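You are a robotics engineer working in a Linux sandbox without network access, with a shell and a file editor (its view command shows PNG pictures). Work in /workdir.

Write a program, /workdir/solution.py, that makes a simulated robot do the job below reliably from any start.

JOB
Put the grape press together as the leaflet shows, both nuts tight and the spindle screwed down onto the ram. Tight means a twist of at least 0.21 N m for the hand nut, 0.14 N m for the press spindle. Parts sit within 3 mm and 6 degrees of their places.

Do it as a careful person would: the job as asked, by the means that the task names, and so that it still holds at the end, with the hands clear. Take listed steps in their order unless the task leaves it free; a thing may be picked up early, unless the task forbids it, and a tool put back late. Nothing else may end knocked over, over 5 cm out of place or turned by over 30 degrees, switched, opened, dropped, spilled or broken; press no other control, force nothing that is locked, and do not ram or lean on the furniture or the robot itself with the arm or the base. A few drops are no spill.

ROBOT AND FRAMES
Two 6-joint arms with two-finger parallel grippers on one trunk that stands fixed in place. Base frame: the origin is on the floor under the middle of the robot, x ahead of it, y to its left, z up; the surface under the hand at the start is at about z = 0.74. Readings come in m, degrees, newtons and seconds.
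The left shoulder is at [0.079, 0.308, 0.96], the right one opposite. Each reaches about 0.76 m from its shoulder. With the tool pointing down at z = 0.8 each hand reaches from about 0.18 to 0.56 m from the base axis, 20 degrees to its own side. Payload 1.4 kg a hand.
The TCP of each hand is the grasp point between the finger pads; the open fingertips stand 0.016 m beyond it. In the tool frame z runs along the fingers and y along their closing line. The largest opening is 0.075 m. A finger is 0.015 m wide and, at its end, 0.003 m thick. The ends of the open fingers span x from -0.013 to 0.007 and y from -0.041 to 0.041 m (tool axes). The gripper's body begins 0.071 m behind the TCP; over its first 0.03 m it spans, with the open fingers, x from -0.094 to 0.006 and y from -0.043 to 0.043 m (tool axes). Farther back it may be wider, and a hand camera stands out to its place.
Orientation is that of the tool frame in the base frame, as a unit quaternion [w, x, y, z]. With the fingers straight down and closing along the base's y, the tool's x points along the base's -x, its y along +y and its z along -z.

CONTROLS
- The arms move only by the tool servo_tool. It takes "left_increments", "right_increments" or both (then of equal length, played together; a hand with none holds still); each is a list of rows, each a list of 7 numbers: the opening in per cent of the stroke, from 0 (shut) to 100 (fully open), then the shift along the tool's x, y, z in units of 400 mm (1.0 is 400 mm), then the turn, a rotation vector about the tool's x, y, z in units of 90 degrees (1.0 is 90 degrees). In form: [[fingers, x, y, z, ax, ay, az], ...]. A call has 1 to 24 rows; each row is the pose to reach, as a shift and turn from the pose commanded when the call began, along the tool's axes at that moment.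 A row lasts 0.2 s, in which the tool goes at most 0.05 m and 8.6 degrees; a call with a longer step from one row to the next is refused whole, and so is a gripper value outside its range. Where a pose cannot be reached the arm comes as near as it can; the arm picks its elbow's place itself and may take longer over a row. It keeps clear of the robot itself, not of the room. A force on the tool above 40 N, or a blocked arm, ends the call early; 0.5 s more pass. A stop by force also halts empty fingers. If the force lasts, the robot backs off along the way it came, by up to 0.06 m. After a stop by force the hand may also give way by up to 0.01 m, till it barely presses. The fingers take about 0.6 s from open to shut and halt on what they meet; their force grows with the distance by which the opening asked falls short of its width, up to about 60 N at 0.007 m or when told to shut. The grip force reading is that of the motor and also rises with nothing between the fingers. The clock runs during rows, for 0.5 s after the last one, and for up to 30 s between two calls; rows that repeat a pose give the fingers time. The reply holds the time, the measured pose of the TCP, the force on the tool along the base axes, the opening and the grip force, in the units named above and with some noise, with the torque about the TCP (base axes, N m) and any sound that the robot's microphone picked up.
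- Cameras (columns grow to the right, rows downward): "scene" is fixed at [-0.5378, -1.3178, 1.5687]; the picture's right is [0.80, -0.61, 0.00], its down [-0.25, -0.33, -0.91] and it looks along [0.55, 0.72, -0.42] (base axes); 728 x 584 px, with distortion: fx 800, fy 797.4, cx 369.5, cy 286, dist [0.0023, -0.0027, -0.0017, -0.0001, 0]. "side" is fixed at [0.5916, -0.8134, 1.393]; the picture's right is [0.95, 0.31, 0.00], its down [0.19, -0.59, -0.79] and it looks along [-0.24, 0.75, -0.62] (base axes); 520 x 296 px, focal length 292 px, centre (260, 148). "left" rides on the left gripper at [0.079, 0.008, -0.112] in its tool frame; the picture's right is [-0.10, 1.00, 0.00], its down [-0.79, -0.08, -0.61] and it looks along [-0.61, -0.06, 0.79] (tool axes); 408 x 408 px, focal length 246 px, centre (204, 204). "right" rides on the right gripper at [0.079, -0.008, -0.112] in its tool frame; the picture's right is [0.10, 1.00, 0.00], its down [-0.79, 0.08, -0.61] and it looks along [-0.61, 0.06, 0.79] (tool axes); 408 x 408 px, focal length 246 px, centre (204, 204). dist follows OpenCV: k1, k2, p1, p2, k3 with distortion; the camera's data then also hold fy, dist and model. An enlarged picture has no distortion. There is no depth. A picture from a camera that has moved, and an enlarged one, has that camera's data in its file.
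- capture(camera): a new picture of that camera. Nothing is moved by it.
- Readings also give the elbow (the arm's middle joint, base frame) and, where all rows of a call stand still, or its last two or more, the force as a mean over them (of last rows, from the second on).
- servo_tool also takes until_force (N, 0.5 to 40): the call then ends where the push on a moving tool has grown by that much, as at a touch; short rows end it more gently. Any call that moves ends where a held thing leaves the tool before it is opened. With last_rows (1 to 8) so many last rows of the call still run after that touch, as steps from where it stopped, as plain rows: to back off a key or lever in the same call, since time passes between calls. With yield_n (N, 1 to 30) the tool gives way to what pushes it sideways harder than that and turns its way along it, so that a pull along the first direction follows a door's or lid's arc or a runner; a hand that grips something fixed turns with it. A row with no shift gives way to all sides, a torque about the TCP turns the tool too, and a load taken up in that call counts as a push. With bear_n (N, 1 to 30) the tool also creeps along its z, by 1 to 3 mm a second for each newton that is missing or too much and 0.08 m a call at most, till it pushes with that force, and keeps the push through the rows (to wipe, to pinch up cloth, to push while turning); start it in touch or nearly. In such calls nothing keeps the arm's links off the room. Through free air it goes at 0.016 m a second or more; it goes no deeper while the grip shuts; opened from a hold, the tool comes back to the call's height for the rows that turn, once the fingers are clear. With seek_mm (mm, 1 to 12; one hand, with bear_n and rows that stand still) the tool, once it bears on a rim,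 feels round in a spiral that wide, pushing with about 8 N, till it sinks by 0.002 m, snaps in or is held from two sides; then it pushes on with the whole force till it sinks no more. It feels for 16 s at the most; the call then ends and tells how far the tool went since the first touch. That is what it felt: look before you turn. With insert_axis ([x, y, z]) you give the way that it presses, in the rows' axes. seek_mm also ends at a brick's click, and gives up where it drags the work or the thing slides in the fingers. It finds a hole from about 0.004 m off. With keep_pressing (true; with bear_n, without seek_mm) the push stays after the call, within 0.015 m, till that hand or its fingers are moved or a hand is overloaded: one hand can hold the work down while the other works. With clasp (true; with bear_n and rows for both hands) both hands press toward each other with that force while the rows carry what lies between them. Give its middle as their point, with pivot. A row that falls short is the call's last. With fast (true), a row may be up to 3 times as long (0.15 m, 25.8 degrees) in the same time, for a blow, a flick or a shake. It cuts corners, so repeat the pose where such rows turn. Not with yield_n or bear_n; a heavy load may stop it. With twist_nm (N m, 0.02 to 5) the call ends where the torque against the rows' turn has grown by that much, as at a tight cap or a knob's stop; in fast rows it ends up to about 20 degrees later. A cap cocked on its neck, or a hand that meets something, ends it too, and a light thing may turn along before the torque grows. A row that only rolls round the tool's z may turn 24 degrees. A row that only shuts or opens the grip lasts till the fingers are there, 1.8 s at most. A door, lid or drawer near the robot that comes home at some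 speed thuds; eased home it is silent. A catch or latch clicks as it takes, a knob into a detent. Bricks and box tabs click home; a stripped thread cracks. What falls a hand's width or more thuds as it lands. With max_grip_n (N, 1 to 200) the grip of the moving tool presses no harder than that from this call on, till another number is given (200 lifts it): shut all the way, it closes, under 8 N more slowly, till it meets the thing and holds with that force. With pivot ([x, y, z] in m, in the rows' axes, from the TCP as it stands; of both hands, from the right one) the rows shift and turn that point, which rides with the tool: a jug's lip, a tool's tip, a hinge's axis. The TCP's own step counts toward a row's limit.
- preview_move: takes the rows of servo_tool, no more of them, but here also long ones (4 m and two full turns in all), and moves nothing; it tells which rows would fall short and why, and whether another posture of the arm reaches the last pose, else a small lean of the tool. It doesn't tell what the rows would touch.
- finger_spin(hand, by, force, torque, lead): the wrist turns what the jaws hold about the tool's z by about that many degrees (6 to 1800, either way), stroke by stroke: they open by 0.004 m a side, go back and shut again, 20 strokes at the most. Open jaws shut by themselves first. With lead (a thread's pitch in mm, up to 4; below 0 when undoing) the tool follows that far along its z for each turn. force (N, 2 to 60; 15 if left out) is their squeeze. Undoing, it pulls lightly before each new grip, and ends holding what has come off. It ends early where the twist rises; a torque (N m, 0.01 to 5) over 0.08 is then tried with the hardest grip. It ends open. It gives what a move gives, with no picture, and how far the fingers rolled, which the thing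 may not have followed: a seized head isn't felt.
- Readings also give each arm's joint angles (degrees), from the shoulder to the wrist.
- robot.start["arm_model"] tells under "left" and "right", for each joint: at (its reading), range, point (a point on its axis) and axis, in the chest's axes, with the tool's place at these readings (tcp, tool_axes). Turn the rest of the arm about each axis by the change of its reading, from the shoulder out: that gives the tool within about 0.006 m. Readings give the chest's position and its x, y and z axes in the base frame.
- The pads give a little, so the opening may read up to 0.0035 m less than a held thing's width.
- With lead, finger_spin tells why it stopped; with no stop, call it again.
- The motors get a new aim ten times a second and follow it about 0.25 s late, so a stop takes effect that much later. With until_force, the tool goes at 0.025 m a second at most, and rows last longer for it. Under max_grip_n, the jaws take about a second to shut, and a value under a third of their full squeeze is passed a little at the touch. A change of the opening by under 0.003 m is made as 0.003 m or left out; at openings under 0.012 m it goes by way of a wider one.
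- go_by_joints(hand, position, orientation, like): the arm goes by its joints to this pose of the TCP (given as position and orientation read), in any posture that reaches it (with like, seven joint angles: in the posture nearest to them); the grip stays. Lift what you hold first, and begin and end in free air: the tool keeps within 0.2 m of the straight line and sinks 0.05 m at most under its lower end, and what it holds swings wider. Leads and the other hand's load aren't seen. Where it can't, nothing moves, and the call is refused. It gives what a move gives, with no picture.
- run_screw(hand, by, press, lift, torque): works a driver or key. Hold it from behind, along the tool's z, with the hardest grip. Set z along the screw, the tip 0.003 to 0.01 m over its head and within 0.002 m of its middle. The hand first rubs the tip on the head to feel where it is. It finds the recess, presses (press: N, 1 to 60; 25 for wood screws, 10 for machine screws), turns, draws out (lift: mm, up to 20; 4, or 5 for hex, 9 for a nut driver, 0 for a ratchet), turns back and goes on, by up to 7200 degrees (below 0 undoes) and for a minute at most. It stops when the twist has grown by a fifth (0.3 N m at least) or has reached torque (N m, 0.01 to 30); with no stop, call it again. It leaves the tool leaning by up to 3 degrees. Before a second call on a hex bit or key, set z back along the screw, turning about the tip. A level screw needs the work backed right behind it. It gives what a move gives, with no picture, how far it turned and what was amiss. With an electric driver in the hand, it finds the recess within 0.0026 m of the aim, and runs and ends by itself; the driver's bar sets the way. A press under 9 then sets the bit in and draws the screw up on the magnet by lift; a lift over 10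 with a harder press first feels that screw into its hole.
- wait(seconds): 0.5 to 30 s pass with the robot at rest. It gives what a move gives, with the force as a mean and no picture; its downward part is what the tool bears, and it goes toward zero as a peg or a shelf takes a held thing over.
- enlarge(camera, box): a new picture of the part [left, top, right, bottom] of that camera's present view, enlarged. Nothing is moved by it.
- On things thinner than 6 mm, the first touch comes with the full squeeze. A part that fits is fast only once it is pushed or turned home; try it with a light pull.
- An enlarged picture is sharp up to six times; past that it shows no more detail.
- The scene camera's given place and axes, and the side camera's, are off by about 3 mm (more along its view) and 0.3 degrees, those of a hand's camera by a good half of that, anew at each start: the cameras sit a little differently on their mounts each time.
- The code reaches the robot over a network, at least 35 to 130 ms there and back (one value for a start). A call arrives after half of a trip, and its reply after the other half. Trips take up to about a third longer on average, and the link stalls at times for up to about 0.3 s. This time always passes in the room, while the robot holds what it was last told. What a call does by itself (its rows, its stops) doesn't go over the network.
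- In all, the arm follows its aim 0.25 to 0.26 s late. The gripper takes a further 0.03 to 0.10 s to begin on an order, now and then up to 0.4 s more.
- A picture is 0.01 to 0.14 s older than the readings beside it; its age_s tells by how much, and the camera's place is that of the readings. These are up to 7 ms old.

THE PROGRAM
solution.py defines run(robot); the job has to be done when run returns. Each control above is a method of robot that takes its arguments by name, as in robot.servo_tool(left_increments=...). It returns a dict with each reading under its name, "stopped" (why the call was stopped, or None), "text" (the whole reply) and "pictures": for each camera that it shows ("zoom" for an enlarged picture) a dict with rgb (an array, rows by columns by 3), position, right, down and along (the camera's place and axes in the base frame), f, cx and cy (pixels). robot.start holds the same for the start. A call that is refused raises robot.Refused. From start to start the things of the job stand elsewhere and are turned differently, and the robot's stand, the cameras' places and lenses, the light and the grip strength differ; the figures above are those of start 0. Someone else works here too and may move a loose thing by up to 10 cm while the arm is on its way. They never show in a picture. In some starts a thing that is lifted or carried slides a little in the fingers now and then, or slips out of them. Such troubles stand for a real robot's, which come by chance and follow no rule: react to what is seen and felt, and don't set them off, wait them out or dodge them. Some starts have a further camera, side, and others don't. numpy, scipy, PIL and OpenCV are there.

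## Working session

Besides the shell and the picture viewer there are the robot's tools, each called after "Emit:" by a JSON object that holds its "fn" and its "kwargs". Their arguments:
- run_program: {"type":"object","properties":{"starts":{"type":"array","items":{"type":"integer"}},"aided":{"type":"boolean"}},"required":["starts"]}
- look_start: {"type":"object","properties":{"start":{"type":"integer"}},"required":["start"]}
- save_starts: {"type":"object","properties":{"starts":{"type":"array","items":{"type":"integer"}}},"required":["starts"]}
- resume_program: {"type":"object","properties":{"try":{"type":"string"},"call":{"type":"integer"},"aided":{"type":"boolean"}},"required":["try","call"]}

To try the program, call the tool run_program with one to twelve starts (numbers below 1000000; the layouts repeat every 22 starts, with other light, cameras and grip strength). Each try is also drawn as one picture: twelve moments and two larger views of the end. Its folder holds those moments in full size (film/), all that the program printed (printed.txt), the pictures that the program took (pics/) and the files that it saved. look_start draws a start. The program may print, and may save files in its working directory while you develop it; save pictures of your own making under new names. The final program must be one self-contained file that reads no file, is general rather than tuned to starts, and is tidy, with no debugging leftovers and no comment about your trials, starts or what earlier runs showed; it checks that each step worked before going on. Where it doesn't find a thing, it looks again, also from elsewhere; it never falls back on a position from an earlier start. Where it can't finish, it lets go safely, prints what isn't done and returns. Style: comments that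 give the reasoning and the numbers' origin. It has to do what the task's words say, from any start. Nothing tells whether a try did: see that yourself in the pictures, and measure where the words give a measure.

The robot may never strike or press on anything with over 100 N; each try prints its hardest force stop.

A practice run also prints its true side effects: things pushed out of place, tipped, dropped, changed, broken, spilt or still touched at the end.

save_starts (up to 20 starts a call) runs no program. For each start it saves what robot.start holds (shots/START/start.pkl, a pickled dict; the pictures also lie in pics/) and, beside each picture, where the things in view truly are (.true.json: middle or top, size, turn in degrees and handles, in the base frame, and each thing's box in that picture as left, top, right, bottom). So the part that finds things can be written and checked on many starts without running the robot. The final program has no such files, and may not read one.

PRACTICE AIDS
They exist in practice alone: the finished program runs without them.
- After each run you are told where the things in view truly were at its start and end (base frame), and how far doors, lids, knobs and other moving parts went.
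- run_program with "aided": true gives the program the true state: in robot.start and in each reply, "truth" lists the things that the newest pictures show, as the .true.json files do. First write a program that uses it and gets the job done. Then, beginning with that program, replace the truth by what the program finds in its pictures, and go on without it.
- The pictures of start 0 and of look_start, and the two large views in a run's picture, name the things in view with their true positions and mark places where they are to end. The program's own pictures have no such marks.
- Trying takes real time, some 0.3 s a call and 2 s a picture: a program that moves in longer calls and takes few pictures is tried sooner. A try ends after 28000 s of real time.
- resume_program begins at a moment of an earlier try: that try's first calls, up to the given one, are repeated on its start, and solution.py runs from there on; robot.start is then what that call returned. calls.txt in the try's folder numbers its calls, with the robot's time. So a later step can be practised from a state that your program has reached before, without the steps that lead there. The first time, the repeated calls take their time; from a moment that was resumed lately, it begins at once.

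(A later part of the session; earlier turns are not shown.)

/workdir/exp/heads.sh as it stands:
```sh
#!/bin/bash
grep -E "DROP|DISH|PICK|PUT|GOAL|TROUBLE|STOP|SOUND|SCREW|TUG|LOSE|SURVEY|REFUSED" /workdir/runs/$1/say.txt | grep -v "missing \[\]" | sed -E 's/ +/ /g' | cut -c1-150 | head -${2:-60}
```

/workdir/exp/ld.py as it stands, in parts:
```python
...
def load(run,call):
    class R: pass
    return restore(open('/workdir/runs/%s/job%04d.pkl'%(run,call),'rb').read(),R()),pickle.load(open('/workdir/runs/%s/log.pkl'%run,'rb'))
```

```bash
cd /workdir; cat src/b_arm.py
```

```text
# ---------------------------------------------------------------------------
# The arms. Link lengths and joint ranges are those of robot.start["arm_model"], put in one
# form for both sides: yaw, three pitches, wrist yaw and roll.
# ---------------------------------------------------------------------------
SHOULDER = np.array([0.06, 0.3, 0.0])       # the left yaw axis, from the chest
SHOULDER_OFFSET, UPPER_ARM, WRIST_LINK = 0.02, 0.264, 0.074
FOREARM = np.array([-0.06, 0.0, 0.245])
WRIST_TO_TCP = np.array([0.044, 0.0, 0.1663])
# The yaw is kept to the front, and the elbow (straight at 14 degrees) always a little bent.
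LOWEST = np.array([-135, -86, 27, -86, -84, -116]) * DEG
HIGHEST = np.array([135, 116, 172, 86, 84, 116]) * DEG
SPARE_RANGE = 2 * DEG   # the joints go this much farther
# How far each joint's friction lets it stand from its command, as the readings show.
PLAY = np.array([0.2, 0.8, 0.5, 0.45, 0.45, 0.47]) * DEG
STIR = 0.04 * DEG                                   # less than this, a joint isn't asked to move
STIFFNESS = np.array([80, 80, 80, 10, 10, 10])      # N m per radian, from how far a push bends the arm
FRICTION_FORCE = 20                                 # N; a reading above this is no longer the joints' friction
STROKE = 0.075
ROW_SHIFT, ROW_TURN, MOST_ROWS = 0.048, 8.4 * DEG, 24   # just within what servo_tool takes

# A finger's sections as the cameras show them, in mm in the tool frame: z, front x, back x, thickness.
FINGER = np.array([[16, 6, -5, 2.5], [0, 6.5, -14.5, 4.5], [-20, 8, -32.5, 9.5], [-52, 6, -60, 22]])


def spins(axis, angles):
    """A stack of poses, turned about base axis 0, 1 or 2."""
    i, j = (axis + 1) % 3, (axis + 2) % 3
    T = np.tile(np.eye(4), np.shape(angles) + (1, 1))
    T[..., i, i] = T[..., j, j] = np.cos(angles)
    T[..., j, i] = np.sin(angles)
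    T[..., i, j] = -T[..., j, i]
    return T


def finger_balls():
    """Balls (x, y, z, radius) that fill the finger on the +y side of a shut gripper."""
    balls = []
    for z in (14.5, 10.5, 6, 0, -7, -15, -24, -35, -47):
        front, back, thick = (np.interp(-z, -FINGER[:, 0], FINGER[:, k]) for k in (1, 2, 3))
        count = math.ceil((front - back - thick) / max(4.0, 0.7 * thick)) + 1
        balls += [(x, thick / 2, z, thick / 2) for x in np.linspace(front - thick / 2, back + thick / 2, count)]
    return np.array(balls + [(-68, 10, -52, 10), (-84, 10, -52, 10)]) * MM


def body_balls(sign):
    """Balls for the gripper's body, its roll motor, and the camera on its stalk."""
    balls = [(x, y, -76, 17) for x in (-8, -32, -56, -80) for y in (-40, -14, 14, 40)]
    balls += [(-44, 0, z, 35) for z in (-105, -135)]
    balls += [(x, 4 * sign, -123, 7) for x in range(0, 71, 14)] + [(86, 8 * sign, -121, 14)]
    return np.array(balls) * MM


FINGER_BALLS = finger_balls()
FINGERS = 2 * len(FINGER_BALLS)
LINK_BALLS = {1: np.array([(0, 0, z, 45) for z in (120, 180)] + [(0, 0, 264, 55)]) * MM,
              2: np.array([(-55, 0, 20, 52)] + [(-60, 0, z, 34) for z in (75, 115, 155, 195)] + [(-60, 0, 245, 45)]) * MM,
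              3: np.array([(0, 0, 74, 40), (-45, 0, 70, 36)]) * MM}
# The shoulder's housing and the upper arm, as preview_move guards them: x, lowest z, highest z and radius of a rod.
OWN_LINKS = np.array([(15, -110, 14, 56), (8, -18, 264, 41)]) * MM


class Chain:
    """The geometry of one arm. Every method takes single values or stacks of them."""

    def __init__(self, side, chest):
        self.sign = 1 if side == "left" else -1
        self.base = np.asarray(chest, float) + SHOULDER * [1, self.sign, 1]
        self.body = body_balls(self.sign)

    def frames(self, q):
        """The frame of each joint, then that of the tool."""
        q = np.asarray(q)
        offsets = self.base, X * SHOULDER_OFFSET, Z * UPPER_ARM, FOREARM, Z * WRIST_LINK, 0 * Z
        frames, T = [], np.eye(4)
        for k, (axis, offset) in enumerate(zip((2, 1, 1, 1, 0, 2), offsets)):
            T = T @ shift(*offset) @ spins(axis, q[..., k])
            frames.append(T)
        return frames + [T @ shift(*WRIST_TO_TCP)]

    def tool(self, q):
        return self.frames(q)[-1]

    def jacobian(self, q):
        """How the TCP shifts and the tool turns (base axes) with each joint."""
        frames = self.frames(q)
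        axes = [T[:3, axis] for T, axis in zip(frames, (2, 1, 1, 1, 0, 2))]
        return np.array([np.r_[np.cross(a, frames[-1][:3, 3] - T[:3, 3]), a] for a, T in zip(axes, frames)]).T

    def joints(self, T):
        """The elbow-up joints for a tool pose. Out of reach, the elbow comes out straight."""
        R = T[..., :3, :3]
        wrist = T[..., :3, 3] - R @ WRIST_TO_TCP - self.base
        yaw = np.arctan2(wrist[..., 1], wrist[..., 0])
        L = spins(2, -yaw)[..., :3, :3] @ R
        pitch = np.arctan2(L[..., 0, 2], L[..., 2, 2]) % math.tau
        sideways = -np.arcsin(np.clip(L[..., 1, 2], -1, 1))
        roll = np.arctan2(L[..., 1, 0], L[..., 1, 1])
        out = np.hypot(wrist[..., 0], wrist[..., 1]) - SHOULDER_OFFSET - WRIST_LINK * np.sin(pitch)
        up = wrist[..., 2] - WRIST_LINK * np.cos(pitch)
        a, b = UPPER_ARM, norm(FOREARM)
        bend = np.arccos(np.clip((out ** 2 + up ** 2 - a * a - b * b) / (2 * a * b), -1, 1))
        shoulder = np.arctan2(out, up) - np.arctan2(b * np.sin(bend), a + b * np.cos(bend))
        elbow = bend + math.atan2(-FOREARM[0], FOREARM[2])
        return np.stack([yaw, shoulder, elbow, pitch - shoulder - elbow, sideways, roll], axis=-1)

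    def balls(self, q, opening):
        """Centres and radii of balls that fill the arm: first the fingers, then the body, then the links."""
        frames = self.frames(q)
        finger = FINGER_BALLS + [0, opening / 2, 0, 0]
        groups = [(frames[-1], np.vstack([finger, finger * [1, -1, 1, 1], self.body]))]
        groups += [(frames[k], balls) for k, balls in LINK_BALLS.items()]
        centres = [balls[:, :3] @ np.swapaxes(T[..., :3, :3], -1, -2) + T[..., None, :3, 3] for T, balls in groups]
        return np.concatenate(centres, axis=-2), np.concatenate([balls[:, 3] for _, balls in groups])

    def folded(self, q):
        """How far the gripper's body and camera are from the arm's own shoulder and upper arm."""
        frames, rooms = self.frames(q), []
        for frame, (x, low, high, radius) in zip(frames, OWN_LINKS):
            T = np.linalg.inv(frame) @ frames[-1]
            points = self.body[:, :3] @ np.swapaxes(T[..., :3, :3], -1, -2) + T[..., None, :3, 3] - X * x
            points[..., 2] -= np.clip(points[..., 2], low, high)
            rooms.append((lengths(points) - self.body[:, 3] - radius).min(axis=-1))
        return np.minimum(*rooms)


def slack(q):
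    """How far the joint nearest to an end of its range is from it; below zero, the pose is out of reach."""
    return np.minimum(q - LOWEST, HIGHEST - q).min(axis=-1)


def row_lengths(poses):
    """The steps from pose to pose, as shares of the longest row."""
    steps = np.array([gap(A, B) for A, B in zip(poses, poses[1:])])
    return np.maximum(lengths(steps[:, :3]) / ROW_SHIFT, lengths(steps[:, 3:]) / ROW_TURN)


def read_pose(reply, side):
    w, *v = unit(reply[side + "_orientation"])
    return shift(*reply[side + "_position"]) @ turn(unit(v) * 2 * math.atan2(norm(v), w))


class Trouble(Exception):
    """A step didn't work out. The job takes stock and tries it again."""


class Arm(Chain):
    """Drives one arm to joint values as they are read, making up for the joints' friction and sag.

    A joint stays put while its command lies within a band round it, and trails at that band's end when
    it moves. The band's middle and half width (play) are learnt as the arm works.
    """

    def __init__(self, robot, side):
        super().__init__(side, robot.start["chest position"])
        self.robot, self.side = robot, side
        self.note(robot.start)
        self.command = self.read.copy()
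        self.width = STROKE                  # the opening asked for
        self.weight, self.lever = 0.0, 0 * Z
        self.forget()

    def forget(self):
        self.band = np.c_[np.zeros(6), PLAY]
        self.band_doubt = np.tile(np.diag([0.3 * DEG, 0.2 * DEG]) ** 2, (6, 1, 1))

    def note(self, reply):
        self.read = read_pose(reply, self.side)
        self.q = self.joints(self.read)
        self.angles = list(reply[self.side + "_joint angles"])
        self.opening = reply[self.side + "_opening"]
        self.force = norm(reply[self.side + "_ft_force"])
        self.torque = np.array(reply[self.side + "_ft_torque"])

    def arrived(self, reply, command, expected=()):
        """Takes in the reply to a move. True if it was stopped for an `expected` reason; other stops are Trouble."""
        self.note(reply)
        # A row that falls short, as of the robot's own body, is the call's last.
        stopped = reply["stopped"] or ("out of reach" in reply["text"] and "out of reach")
        self.command = self.read.copy() if stopped else command     # as the robot has it
        if stopped and not any(reason in stopped for reason in expected):
            raise Trouble(f"the {self.side} arm was stopped: {stopped}")
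        return bool(stopped)

    def send(self, poses, widths=None, **options):
        """Commands the poses, a row each. With twist_nm: True if a knob stood fast, so that the twist grew or the pads slipped."""
        plan = list(zip(poses, widths or [self.width] * len(poses)))
        for first in range(0, len(plan), MOST_ROWS):
            part = plan[first:first + MOST_ROWS]
            steps = [(inv(self.command) @ T, width) for T, width in part]
            rows = [[100 * width / STROKE, *(D[:3, 3] / 0.4), *(turn_of(D) / (90 * DEG))] for D, width in steps]
            reply = self.robot.servo_tool(**{self.side + "_increments": np.array(rows).tolist()}, **options)
            command, self.width = part[-1]
            if self.arrived(reply, command, ("torque grew", "left the tool") if "twist_nm" in options else ()):
                return True
        return False

    def rows_through(self, commands):
        """Poses through the joint commands, as few as the length of a row allows."""
        poses, q = [self.command], self.joints(self.command)
        for goal in commands:
            for count in itertools.count(1):
                more = list(self.tool(np.linspace(q, goal, count + 1)[1:]))
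                if row_lengths(poses[-1:] + more).max() <= 1:
                    break
            poses, q = poses + more, goal
        return poses[1:]

    def carry(self, mass, point=(0, 0, 0)):
        """Tells the arm what it bears from now on, and where in the tool frame."""
        self.weight, self.lever = 9.81 * mass, np.array(point)
        self.band_doubt[1:4, 0, 0] += (0.2 * DEG) ** 2

    def sag(self, q):
        """How far the command has to lie from each joint for it to be in the middle of its band."""
        lift = np.r_[Z, np.cross(self.tool(q)[:3, :3] @ self.lever, Z)] * self.weight
        return self.band[:, 0] + lift @ self.jacobian(q) / STIFFNESS

    def lead(self, path):
        """Commands for a joint path, each at the end of the band toward which its joint moves."""
        play = self.band[:, 1]
        ahead = np.clip(self.joints(self.command) - self.q - self.sag(self.q), -play, play)
        commands, last = [], self.q
        for q in path:
            moving = np.abs(q - last) > STIR
            ahead = np.where(moving, play * np.sign(q - last), ahead)
            if not commands:
                commands.append(last + self.sag(last) + ahead)      # takes up the play, so all joints start together
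            last = np.where(moving, q, last)
            commands.append(last + self.sag(last) + ahead)
        return np.clip(commands, LOWEST - SPARE_RANGE, HIGHEST + SPARE_RANGE)

    def follow(self, path, **options):
        """Moves along a joint path."""
        far = min(1.0, norm(path[-1] - self.q) / (60 * DEG))
        self.band_doubt += far * np.diag([0.2 * DEG, 0.08 * DEG]) ** 2
        poses = self.rows_through(self.lead(path))
        return self.send(poses + poses[-1:], **options)

    def jump(self, command):
        """A short step by joints: it is truer than rows are, and doesn't build on the last command."""
        T = self.tool(command)
        half = turn_of(T) / 2
        quaternion = [math.cos(norm(half)), *(unit(half) * math.sin(norm(half))).tolist()]
        try:
            reply = self.robot.go_by_joints(hand=self.side, position=T[:3, 3].tolist(), orientation=quaternion,
                                            like=self.angles)
        except self.robot.Refused:
            self.send(self.rows_through([command]))
        else:
            self.arrived(reply, T)

    def step(self, q):
        """One jump toward joint values. How far each joint gets tells where its band ends."""
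        before, command = self.q, self.lead([q])[-1]
        self.jump(command)
        way = np.sign(q - before) * (np.abs(q - before) > STIR)
        # A joint that didn't stir has its band's end a little farther still.
        stuck = (self.q - before) * way < 0.75 * STIR
        surprise = command - self.q - self.sag(self.q) - way * (self.band[:, 1] - 2 * STIR * stuck)
        for k in np.flatnonzero(way):
            h, P = np.array([1, way[k]]), self.band_doubt[k] + np.diag([0.05 * DEG, 0.01 * DEG]) ** 2
            gain = P @ h / (h @ P @ h + (0.13 * DEG) ** 2)
            self.band[k] += gain * surprise[k]
            self.band_doubt[k] = P - np.outer(gain, h @ P)
        self.band[:, 1] = np.clip(self.band[:, 1], 0.3 * PLAY, 3 * PLAY)

    def settle(self, q, within, tip=(0, 0, 0)):
        """Corrects in free air until `tip` (tool frame) is read that near its place, sideways.

        Height counts half as much, and a turn by a lever of 0.04 m.
        """
        goal, sizes = self.tool(q) @ shift(*tip), []
        for _ in range(6):
            error = gap(self.read @ shift(*tip), goal)
            sizes.append(max(norm(error[:2]), abs(error[2]) / 2, 0.04 * norm(error[3:])))
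            # A joint that breaks loose may overshoot once; an arm that is held up stays far off.
            stuck = len(sizes) > 2 and min(sizes[-3:]) > max(4 * MM, within, 0.7 * sizes[-3])
            if stuck or self.force > FRICTION_FORCE:
                self.forget()
                raise Trouble(f"something holds the {self.side} arm up")
            if sizes[-1] < within:
                break
            self.step(q)

    def relax(self):
        """Puts the command in the middle of the friction band, so that the arm pushes on nothing."""
        self.jump(self.q + self.sag(self.q))

    def fingers(self, width, **options):
        self.send([self.command], [min(width, STROKE)], **options)
```

```bash
cd /workdir; cat exp/stap.py; cat exp/brief.sh; sed -n 60,200p exp/dbg.py
```

```text
# stap.py RUN... : true yaw (deg) and place of the staples relative to the pan; at their insertion and at the end
import sys,pickle,numpy as np
for run in sys.argv[1:]:
    try: st,ev=pickle.load(open('/workdir/runs/%s/events.pkl'%run,'rb'))
    except Exception: continue
    pan=None; hist={}
    for e in ev:
        T=e['truth']
        for t in T:
            if t['name']=='press pan':
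                a=np.radians(t['yaw']); R=np.array([[np.cos(a),-np.sin(a)],[np.sin(a),np.cos(a)]]); pan=np.array(t['centre'][:2])+R@[0,0.014],R,t['yaw']
        if pan is None: continue
        for t in T:
            o=pan[1].T@(np.array(t['centre'][:2])-pan[0])*1000; z=t['centre'][2]; k=None; y=(t['yaw']-pan[2]+90)%180-90
            if t['name']=='brass staple' and abs(z-.828)<.0012 and np.hypot(*o)<90: k='st+' if o[1]>0 else 'st-'; o[1]-=76*np.sign(o[1])
            if t['name']=='basket half' and abs(z-.795)<.0012 and np.hypot(*o)<45: k='h+' if o[0]>0 else 'h-'; o[0]-=32*np.sign(o[0])
            if k: hist.setdefault(k,[]).append((e['call'],np.r_[o,y]))
    if 'st+' in hist and 'st-' in hist:
        print(run,' | '.join('%s %s'%(k,' '.join('%4.1f'%x for x in hist[k][-1][1])) for k in ('h+','h-','st+','st-')),'| first %d %d'%(hist['st+'][0][1][2],hist['st-'][0][1][2]))
#!/bin/bash
# brief.sh RUN from to [width]
awk -v a=${2:-0} -v b=${3:-99999} '{n=substr($1,2)+0} n>=a && n<=b' /workdir/runs/$1/say.txt | sed -E 's/ ok [0-9.]+\/([0-9.]+)\/[0-9.]+ d/ \1 d/g; s/ +/ /g' | cut -c1-${4:-190}
            G.setdefault('notes',[]).append('%s%s %s %.2f/%.2f/%.2f d%.1f'%('z:' if G['zoom'] else '',thing.kind.name.split()[-1][:4],{True:'ok',False:'GONE',None:'no'}[r],f.share,f.support,f.colour,norm(apply(inv(camera.pose)@thing.pose,thing.shape.middle)-apply(b,thing.shape.middle))/MM))
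    return r
World.track=track
_study=Worker.glance
def study(s,thing,place=None,*a,**k):
    G['watch']=[thing]+([place.owner] if place and place.owner else []); G['notes']=[]
    try: return _study(s,thing,place,*a,**k)
    finally:
        o=''; t=tr(thing)
        if place:
            o='miss'+v6(place.miss(thing)); tp=place.owner and tr(place.owner)
            if t and tp:
                R=turn(-Z*tp['yaw']*DEG)[:3,:3]; e=place.owner.pose[:3,:3].T@(centre(thing.kind,thing.pose)-centre(place.owner.kind,place.owner.pose))-R@np.subtract(t['centre'],tp['centre']); o+=' err%s t%s'%(e/MM,t['tilt'])
        elif t: o='tilt%s'%t['tilt']
        say('  study',', '.join(G['notes']),o); G['watch']=[]; flush_pic()
Worker.glance=study
def lean(T): return math.acos(-T[2,2])/DEG
wrapm(Worker,'grasp',lambda s,t,g:say('PICK',s.arm.side,t.kind.name,'at',t.middle/MM,'cost %.1f'%g.cost,'t=%.0f'%G['t']))
wrapm(Job,'centre_basket',None,lambda s,r,a:say('DISH',r,*['%.1f'%(s.aside(g)/MM) for g in s.steps[0]+s.steps[1] if s.world.sitter(g)]))
wrapm(Worker,'pick',None,lambda s,r,t,g:say(' held',v6(step_to(g.square.pose,t.grip.pose)),'open %.1f'%(s.arm.opening/MM),'tilt %.0f'%lean(s.hand.pose)))
wrapm(Worker,'put',lambda s,t,p,*a,**k:say('PUT',s.arm.side,t.kind.name,p.owner and p.owner.kind.name,p.pose[:3,3]/MM,'t=%.0f'%G['t']))
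wrapm(Worker,'settle',lambda s,*a:G.update(c0=G['call'],e0=gap(s.hand.pose,a[0])),lambda s,r,T,*a:say('   settle',v6(G['e0']),G['call']-G['c0'],v6(gap(s.hand.pose,T))))
wrapm(Worker,'creep',lambda s,*a:G.update(c0=G['call']),lambda s,r,T,w:say('   creep',w/MM,G['call']-G['c0'],'lag %.1f'%(r/MM),v6(gap(T,s.hand.pose))))
wrapm(Worker,'screw',lambda s,t,th,g,a:say('SCREW',s.arm.side,t.kind.name,'lean %.0f'%lean(g.pose),a[[0,-1]]/DEG,'t=%.0f'%G['t']))
wrapm(Worker,'lower',None,lambda s,r,T,*a:say('   lower',r,v6(gap(T,s.hand.pose))))
wrapm(Worker,'travel',lambda s,q:G.update(c0=G['call']),lambda s,r,q:say('   travel',G['call']-G['c0'],v6(gap(s.arm.tool(q),s.hand.pose))))
def _conf(s,r,thing,camera,rivals):
    t=tr(thing); f=max(G['fits'],key=lambda f:f.merit); g=rivals[0][0]; P=camera.pose@f.pose; e=t and (centre(thing.kind,P)-t['centre'])/MM
    if G.get('im') is not None: status(f,G['im']); G['drawn']=1
    say('  confirm',thing.kind.name,r,'%.2f/%.2f/%.2f'%(g.share,g.support,g.colour),'z %.2f/%.2f e%.2f'%(f.support,f.colour,f.ends),np.round(centre(thing.kind,P)/MM),'tilt %.0f'%(math.acos(min(1,P[2,2]))/DEG),e,'WRONG' if t and thing.kind is not LEAFLET and r!=(norm(e)<25) else '')
wrapm(World,'confirm',lambda *a:G.update(fits=[]),_conf)
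wrapm(Job,'survey',None,lambda s,r,*a:say('SURVEY missing',[t.kind.name for t in s.world.things if not t.known]))
_ti=Trouble.__init__
def _tinit(s,*a):
    _ti(s,*a)
    if 'no hand gets' not in a[0]: say('TROUBLE',*a); print('T%d'%G['call'],*a)
Trouble.__init__=_tinit
import io,base64,zlib
def _consts():
    c={'SIEVE':SIEVE}
    for i,k in enumerate(KINDS):
        c['k%d'%i]=k; c['s%d'%i]=k.shape
        for j,g in enumerate(k.grips): c['g%d_%d'%(i,j)]=g
    return c
def snapshot(job,name):
    ids={id(v):k for k,v in _consts().items()}; ids[id(job.world.robot)]='robot'
    for k,v in list(globals().items()):
        if isinstance(v,type) and v.__module__==Job.__module__: ids[id(v)]='C:'+k
    class P(pickle.Pickler):
        def persistent_id(s,o): return ids.get(id(o))
    for c in job.world.cameras.values(): c.whole.rgb=c.whole.tones=c.whole.blind=None
    P(open(name,'wb')).dump(job)
Job.pushes=0; Job.attempts=collections.Counter(); Job.searches=collections.Counter(); Thing.strayed=False; Thing.perched=False; World.strays=[]; Grip.bite=5
def restore(data,robot):
    c=dict(_consts(),robot=robot)
    class U(pickle.Unpickler):
        def persistent_load(s,k): return globals()[k[2:]] if k.startswith('C:') else c[k]
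    return U(io.BytesIO(data)).load()
def _snap(s,goal):
    G['job']=s
    if G.get('skip'): return
    say('GOAL',goal.kind.name); snapshot(s,'job%04d.pkl'%G['call'])
wrapm(Job,'complete',_snap)
wrapm(Worker,'tug',lambda s,p,g,w:say('TUG',s.arm.side,p.pose[:3,3]/MM,yaw_of(p.pose)/DEG,w),lambda s,r,p,g,w:say(' TUGGED',p.pose[:3,3]/MM,yaw_of(p.pose)/DEG))
wrapm(World,'lose',lambda s,t:say('LOSE',t.kind.name,t.middle/MM))
wrapm(Job,'move_aside',lambda s,t,w:say('PICK ASIDE',t.kind.name,'for',w.kind.name))
EV=[]
def _code(place):
    job=G['job']
    if place is None: return None
    if place.owner is None: return ('table',KINDS.index(place.kind),place.local)
    for i,r in enumerate(job.world.racks):
        if r is place: return ('rack',i)
    for i,st in enumerate(job.steps):
        for j,g in enumerate(st):
            if g is place: return ('goal',i,j)
            if getattr(g,'start',None) is place: return ('start',i,j)
def _th(t): return (KINDS.index(t.kind),t.middle,t.held)
def event(cls,name,enc):
    f=getattr(cls,name)
    def g(s,*a,**k):
        if G.get('inev'): return f(s,*a,**k)
        w=G['job'].world; G['inev']=1; G['pics']=[]; e=dict(name=name,call=G['call'],arms=[(h.arm.q.copy(),h.arm.read.copy(),h.arm.opening) for h in w.hands],**enc(s,*a,**k))
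        try: return f(s,*a,**k)
        finally: G['inev']=0; e['pics']=G['pics']; e['truth']=G['truth']; EV.append(e)
    setattr(cls,name,g)
event(World,'look',lambda s,h,*a:dict(side=h.arm.side))
event(World,'search',lambda s,h,*a:dict(side=h.arm.side))
event(Worker,'study',lambda s,t,p=None:dict(side=s.arm.side,thing=_th(t),place=_code(p)))
event(Worker,'glance',lambda s,t,p=None,m=0:dict(side=s.arm.side,thing=_th(t),place=_code(p)))
event(World,'bed',lambda s,t,p:dict(thing=_th(t),place=_code(p)))
event(World,'grasp',lambda s,h,t,g:dict(side=h.arm.side,thing=_th(t),grip=g.pose))
event(World,'release',lambda s,t,p:dict(thing=_th(t),place=_code(p)))
wrapm(Job,'__init__',None,lambda s,r,robot:G.update(job=s))
RESUME=None
def _resumed(robot):
    G['call']=RESUME[0]; job=restore(zlib.decompress(base64.b64decode(RESUME[1])),robot); G['job']=job
    if len(RESUME)>2: return RESUME[2](job)
    print(job.assemble()); job.persist(job.clear_hands,tries=3)
_run0=run
def _run(robot): return _resumed(robot) if RESUME else _run0(robot)
def run(robot):
    robot=Spy(robot); t0=time.time(); c0=time.process_time()
    try: _run(robot)
    except BaseException: say(traceback.format_exc()); print(traceback.format_exc()[-120:])
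    finally:
        flush_pic(); pickle.dump(robot.log,open('log.pkl','wb')); pickle.dump((robot.start,EV),open('events.pkl','wb')); import resource; print('%d MB'%(resource.getrusage(0).ru_maxrss/1024),'calls',G['call'],'real %.0f cpu %.0f sim %.0f'%(time.time()-t0,time.process_time()-c0,G['t']))

_follow=Arm.follow
def _fol(s,path,*a,**k):
    r=_follow(s,path,*a,**k)
    if G.get('clutched'): say('   twist',G['clutched'],r,(s.torque*100).round(),v6(gap(s.tool(path[-1]),s.read)))
    return r
Arm.follow=_fol
wrapm(Arm,'fingers',lambda s,w,**k:G.update(clutched=0))
wrapm(Worker,'clutch',None,lambda s,r,t,f:G.update(clutched=round(f)))
_pf0=World.propose_fallen
def _pf1(s,view,camera,thing):
    t0=time.time(); r=_pf0(s,view,camera,thing); t=[t for t in G['truth'] if NAMES.get(t['name']) is thing.kind]
    say('  fallen',thing.kind.name,'%.0fs'%(time.time()-t0),*[(*np.round(centre(thing.kind,p)/MM).astype(int).tolist(),round(math.acos(min(1,p[2,2]))/DEG)) for p in r[:3]],'true',*[(*np.round(np.array(x['centre'])/MM).astype(int).tolist(),x['tilt']) for x in t]); return r
World.propose_fallen=_pf1
```

```bash
cd /workdir; exp/heads.sh 040_start78 | cut -c1-200 | head -70
```

```text
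[57] GOAL strainer dish
[57] PICK left strainer dish at [226.6 375.7 748.5] cost 0.0 t=154
[74] PUT left strainer dish pan [404.9 144.7 752.1] t=184
[101] GOAL basket half
[101] PICK left basket half at [430.1 327.8 782.4] cost 0.3 t=215
[116] PUT left basket half pan [406.1 145.2 752.3] t=236
[155] GOAL basket half
[155] PICK left basket half at [468.5 501.9 782.3] cost 0.3 t=276
[174] PUT left basket half pan [406.7 144.7 752.3] t=308
[212] DISH False 0.8 1.0 1.2
[212] GOAL staple
[212] PICK left staple at [ 272. -201.8 758.7] cost 0.3 t=356
[234] PUT left staple pan [416.7 70. 808.5] t=379
[259] GOAL staple
[259] PICK left staple at [ 301.7 -231. 758.6] cost 0.4 t=402
[279] PUT left staple pan [397.2 222.1 808.1] t=422
[312] DISH False 1.0 0.3 1.1
[312] GOAL ram
[314] PICK right ram at [ 365.7 -344.4 790.2] cost 0.4 t=472
[328] PUT right ram pan [406.8 147.1 756.4] t=488
[335] TROUBLE something holds the right arm up
[338] GOAL ram
[338] PUT right ram None [325. -30. 740.] t=505
[359] PICK left ram at [326.7 -28.3 791.1] cost 0.0 t=539
[376] PUT left ram pan [408.3 149.9 756.6] t=563
[404] GOAL spacer tube
[404] PICK left spacer tube at [204.5 549.9 812.8] cost 0.3 t=597
[418] PUT left spacer tube pan [507.6 163.3 751.9] t=621
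[449] GOAL spacer tube
[449] PICK left spacer tube at [269.4 574. 813.4] cost 0.3 t=663
[463] PUT left spacer tube pan [309.2 135.8 753.2] t=681
[493] GOAL crossbar
[495] PICK right crossbar at [ 205. -186.2 751.3] cost 4.3 t=758
[512] LOSE crossbar [ 212.2 -184.6 751.4]
[512] TROUBLE the fingers didn't shut on the crossbar as they should
[513] SURVEY missing ['crossbar']
[513] GOAL crossbar
[520] PICK left crossbar at [ 211.3 -185.6 752.1] cost 4.4 t=840
[543] PUT left crossbar pan [409.5 151.1 865.5] t=870
[578] GOAL nut
[578] PICK left nut at [ 374. -166.2 748.7] cost 0.3 t=907
[593] PUT left nut pan [508.8 165.3 894.9] t=928
[634] SCREW left nut lean 20 [ 45. -75.] t=967
[777] GOAL nut
[777] PICK left nut at [208.6 125. 749. ] cost 1.2 t=1267
[793] PUT left nut pan [310.4 136.6 896.1] t=1294
[817] SCREW left nut lean 0 [ 45. -135.] t=1322
[953] GOAL spindle
[954] PICK right spindle at [557.1 -99.5 756. ] cost 0.6 t=1619
[958] LOSE spindle [557.1 -99.4 756. ]
[958] TROUBLE the spindle isn't seen where it should be
[959] SURVEY missing ['spindle']
[959] GOAL spindle
[963] PICK right spindle at [593.2 -32.5 756.5] cost 1.9 t=1634
[982] PUT right spindle None [ 270.4 -134. 745. ] t=1696
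[1004] PICK left spindle at [291.9 -98.6 756.6] cost 0.4 t=1757
[1018] PUT left spindle crossbar [409.5 152.5 879.6] t=1778
[1040] SCREW left spindle lean 20 [ 45. -90.] t=1804
```

```bash
cd /workdir; cat > exp/hist.py <<'E'
# hist.py RUN : the true place of dish, halves, staples, ram in the pan frame whenever it changes
import sys,pickle,numpy as np
for run in sys.argv[1:]:
    st,ev=pickle.load(open('/workdir/runs/%s/events.pkl'%run,'rb')); pan=None; last={}
    print(run)
    for e in ev:
        T=e['truth']
        for t in T:
            if t['name']=='press pan':
                a=np.radians(t['yaw']); R=np.array([[np.cos(a),-np.sin(a)],[np.sin(a),np.cos(a)]]); pan=np.array(t['centre'][:2])+R@[0,0.014],R,t['yaw']
        if pan is None: continue
        out=[]
        for t in T:
            o=pan[1].T@(np.array(t['centre'][:2])-pan[0])*1000; z=t['centre'][2]; k=None; y=(t['yaw']-pan[2]+90)%180-90
            if t['name']=='brass staple' and abs(z-.828)<.0012 and np.hypot(*o)<90: k='st+' if o[1]>0 else 'st-'; o[1]-=76.5*np.sign(o[1])
            if t['name']=='basket half' and abs(z-.795)<.0012 and np.hypot(*o)<45: k='h+' if o[0]>0 else 'h-'; o[0]-=32.4*np.sign(o[0])
            if t['name']=='strainer dish' and np.hypot(*o)<15 and z<.763: k='dish'; y=0
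            if t['name']=='press ram' and np.hypot(*o)<15 and z<.808: k='ram'; y=0
            if k:
                v=np.r_[o,y]
                if k not in last or np.abs(v-last[k]).max()>1.2: out.append('%s %.1f %.1f %.0f'%(k,*v)); last[k]=v
        if out: print('  [%d]'%e['call'],' | '.join(out))
E
python3 exp/hist.py 040_start78 040_start72 040_start71 040_start90; exp/brief.sh 040_start78 305 404
```

```text
040_start78
  [99] dish -1.0 0.3 0
  [152] h+ -0.2 -0.4 0
  [206] h- -0.7 1.8 0
  [257] st- -0.4 2.0 -1
  [302] st+ -0.2 1.4 0
  [340] h- -2.6 3.0 0
  [397] ram 0.1 1.1 0
040_start72
  [91] dish 0.9 -1.0 0
  [181] h+ -0.4 -0.2 1
  [243] h- -1.8 -1.6 1
  [359] st+ -3.8 -2.0 1
  [364] st+ -1.8 -2.2 0
  [435] st- 0.6 -0.7 1
  [456] st- 2.7 0.2 1
  [459] st- 0.7 0.3 1
  [509] ram -1.2 -1.9 0
040_start71
  [148] dish 1.0 -1.0 0
  [203] h+ 1.2 -0.1 1
  [267] h- 0.9 -1.9 0
  [289] dish 4.0 -1.5 0 | h+ 4.0 -1.5 -3
  [313] dish 3.3 0.7 0
  [316] h+ 2.0 -1.2 0
  [425] h+ 0.0 -0.9 0 | st+ -1.2 -2.2 0
  [500] st- 2.0 -1.6 2
  [551] dish 1.0 -1.0 0 | ram -0.9 -0.7 0
040_start90
  [94] dish -0.5 0.0 0
  [166] h- 0.7 0.8 1
  [251] h+ 0.5 -1.5 0
  [499] st- 2.6 -0.6 1
  [504] h+ -0.8 1.4 0 | st- 0.4 1.2 4
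  [520] st- 0.4 1.2 1
  [523] st- 2.5 0.4 1
  [587] st+ -2.3 -1.3 2
  [640] ram -0.4 -1.0 0
  [1106] h+ 0.4 0.9 0 | st+ 0.2 -1.1 1
  [1251] st+ -1.3 -1.2 2
[308] study pan 0.96 d0.5, stap 0.97 d0.5, z:pan 0.99 d0.1, z:stap 0.98 d0.3 miss(-0.9 0.0 0.0|-0.6 0.4 -0.5) err[-0.6 -1.2 -1.4] t0
[308] SURVEY missing []
[310] travel 2 (-1.1 -0.6 0.3|-0.2 0.3 -0.1)
[312] study pan 0.91 d1.9, dish 1.00 d0.7, z:pan 0.97 d0.4, z:dish 1.00 d0.1 miss(0.1 -1.0 -0.3|-0.1 0.1 0.0) err[ 0. -0.6 -0.8] t0
[312] DISH False 1.0 0.3 1.1
[312] SURVEY missing []
[312] GOAL ram
[312] SURVEY missing []
[314] travel 2 (0.8 0.4 3.5|0.7 -0.2 -0.1)
[314] PICK right ram at [ 365.7 -344.4 790.2] cost 0.4 t=472
[316] travel 2 (-1.6 0.6 -2.1|-0.0 0.8 -0.2)
[318] study ram 0.94 d12.5, z:ram 0.96 d0.2 tilt0
[320] settle (3.7 -0.2 3.6|-0.0 -0.9 0.1) 1 (-0.0 0.1 -0.9|0.1 0.2 -0.2)
[322] study ram 0.93 d1.6, z:ram 0.92 d0.3 tilt0
[322] settle (0.8 1.0 0.8|0.1 0.1 -0.1) 0 (0.8 1.0 0.8|0.1 0.1 -0.1)
[324] settle (1.8 -0.6 3.6|-0.0 -0.6 -0.2) 1 (-0.7 0.1 -0.7|-0.0 0.3 0.2)
[328] study ram 0.90 d2.8, z:ram 0.87 d1.1 tilt1
[328] held (2.0 -0.2 1.1|-0.0 -0.6 0.0) open 30.8 tilt 39
[328] PUT right ram pan [406.8 147.1 756.4] t=488
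[330] travel 2 (1.4 -4.3 -3.9|-0.8 0.4 -0.2)
[332] study pan no 0.17/0.66/0.63 d0.0, ram 0.92 d0.5, z:pan no 0.09/0.41/0.43 d0.0, z:ram 0.89 d0.2 miss(-6.6 -2.9 92.5|-0.1 1.3 0.0) err[ 5.3 -17.1 20.4] t2
[335] TROUBLE something holds the right arm up
[338] SURVEY missing []
[338] GOAL ram
[338] PUT right ram None [325. -30. 740.] t=505
[340] travel 2 (-4.0 -3.0 -4.9|-1.4 0.3 0.2)
[342] study ram 0.88 d3.0, z:ram 0.85 d0.0 miss(-6.2 9.8 12.9|-0.8 1.6 0.0)
[343] settle (1.3 0.8 0.4|0.4 -0.2 -0.3) 0 (1.3 0.8 0.4|0.4 -0.2 -0.3)
[345] study ram 0.89 d0.1, z:ram 0.87 d0.0 miss(-0.1 1.5 23.6|-0.3 0.5 0.0)
[347] settle (2.8 0.0 2.7|0.5 -0.6 0.1) 1 (1.2 0.9 2.0|0.2 -0.3 -0.2)
[349] study ram 0.94 d0.1, z:ram 0.89 d0.0 miss(-1.8 0.3 3.0|-0.2 0.6 0.0)
[351] creep [0. 0. 7.] 2 lag 2.7 (1.1 1.2 2.7|0.3 -0.2 0.0)
[351] lower True (1.1 1.2 1.7|0.3 -0.2 0.0)
[356] study ram 0.96 d0.6, z:ram 0.93 d0.1 miss(2.7 0.2 1.2|0.2 -0.3 0.0)
[359] travel 2 (-0.6 0.4 1.3|-0.6 -0.1 0.2)
[359] PICK left ram at [326.7 -28.3 791.1] cost 0.0 t=539
[363] travel 4 (-1.5 0.6 -1.5|0.3 0.4 0.2)
[365] study ram 0.94 d2.0, z:ram 0.98 d0.2 tilt0
[366] settle (1.3 0.3 -1.4|-0.0 -0.1 -0.0) 0 (1.3 0.3 -1.4|-0.0 -0.1 -0.0)
[368] study ram 0.93 d1.6, z:ram 0.98 d0.2 tilt0
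[369] settle (3.3 1.8 -1.3|-0.1 0.0 0.3) 1 (1.5 -1.1 1.7|-0.4 -0.3 0.2)
[372] settle (-0.8 0.9 -1.5|0.2 -0.0 -0.1) 2 (-0.8 0.6 0.9|0.3 0.2 -0.0)
[376] study ram 0.98 d0.4, z:ram 0.90 d0.2 tilt0
[376] held (0.2 -0.1 1.2|-0.4 -0.0 0.0) open 30.4 tilt 1
[376] PUT left ram pan [408.3 149.9 756.6] t=563
[379] travel 3 (-0.1 -1.4 -1.2|-0.4 0.2 0.1)
[381] study pan 0.94 d1.6, ram 0.97 d0.1, z:pan 0.94 d0.2, z:ram 0.97 d0.3 miss(-2.3 -1.6 100.5|-0.4 0.4 0.0) err[-0.2 -0.4 -1.6] t1
[382] settle (0.2 0.2 -1.9|0.2 0.1 -0.2) 0 (0.2 0.2 -1.9|0.2 0.1 -0.2)
[384] study pan 0.97 d0.4, ram 0.97 d0.2, z:pan 0.96 d0.1, z:ram 0.96 d0.2 miss(-0.6 -0.1 93.8|-0.1 0.2 0.0) err[-0.2 -0.4 -1.3] t0
[385] settle (-0.3 1.0 -1.0|0.2 -0.2 0.2) 0 (-0.3 1.0 -1.0|0.2 -0.2 0.2)
[387] study pan 0.98 d0.7, ram 0.97 d0.1, z:pan 0.92 d0.0, z:ram 0.92 d0.0 miss(-0.7 -0.5 26.7|-0.0 0.3 0.0) err[ 0.1 -0.8 -1.4] t0
[390] creep [ 0.1 0. 10. ] 3 lag 0.7 (0.2 -0.6 0.7|0.0 0.1 0.3)
[392] study pan 0.98 d0.6, ram 0.97 d0.1, z:pan 0.98 d0.0, z:ram 0.95 d0.0 miss(0.2 -0.2 16.5|0.0 0.1 0.0) err[-0.7 -1. -1.6] t0
[397] creep [ 0.1 0. 14.8] 5 lag -0.8 (-0.3 -0.2 -0.8|-0.1 -0.1 -0.2)
[399] study pan 0.97 d0.4, ram 0.98 d0.0, z:pan 0.96 d0.0, z:ram 0.95 d0.3 miss(0.4 0.2 0.2|-0.0 -0.1 0.0) err[-0. -0.7 -0.9] t0
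[403] study pan 0.92 d0.4, ram 0.89 d0.8, z:pan 0.96 d0.0, z:ram 0.96 d0.3 miss(0.1 0.6 -0.6|0.1 0.2 0.0) err[-0.3 -0.6 -0.7] t0
[404] SURVEY missing []
[404] SURVEY missing []
[404] GOAL spacer tube
[404] SURVEY missing []
[404] PICK left spacer tube at [204.5 549.9 812.8] cost 0.3 t=597
```

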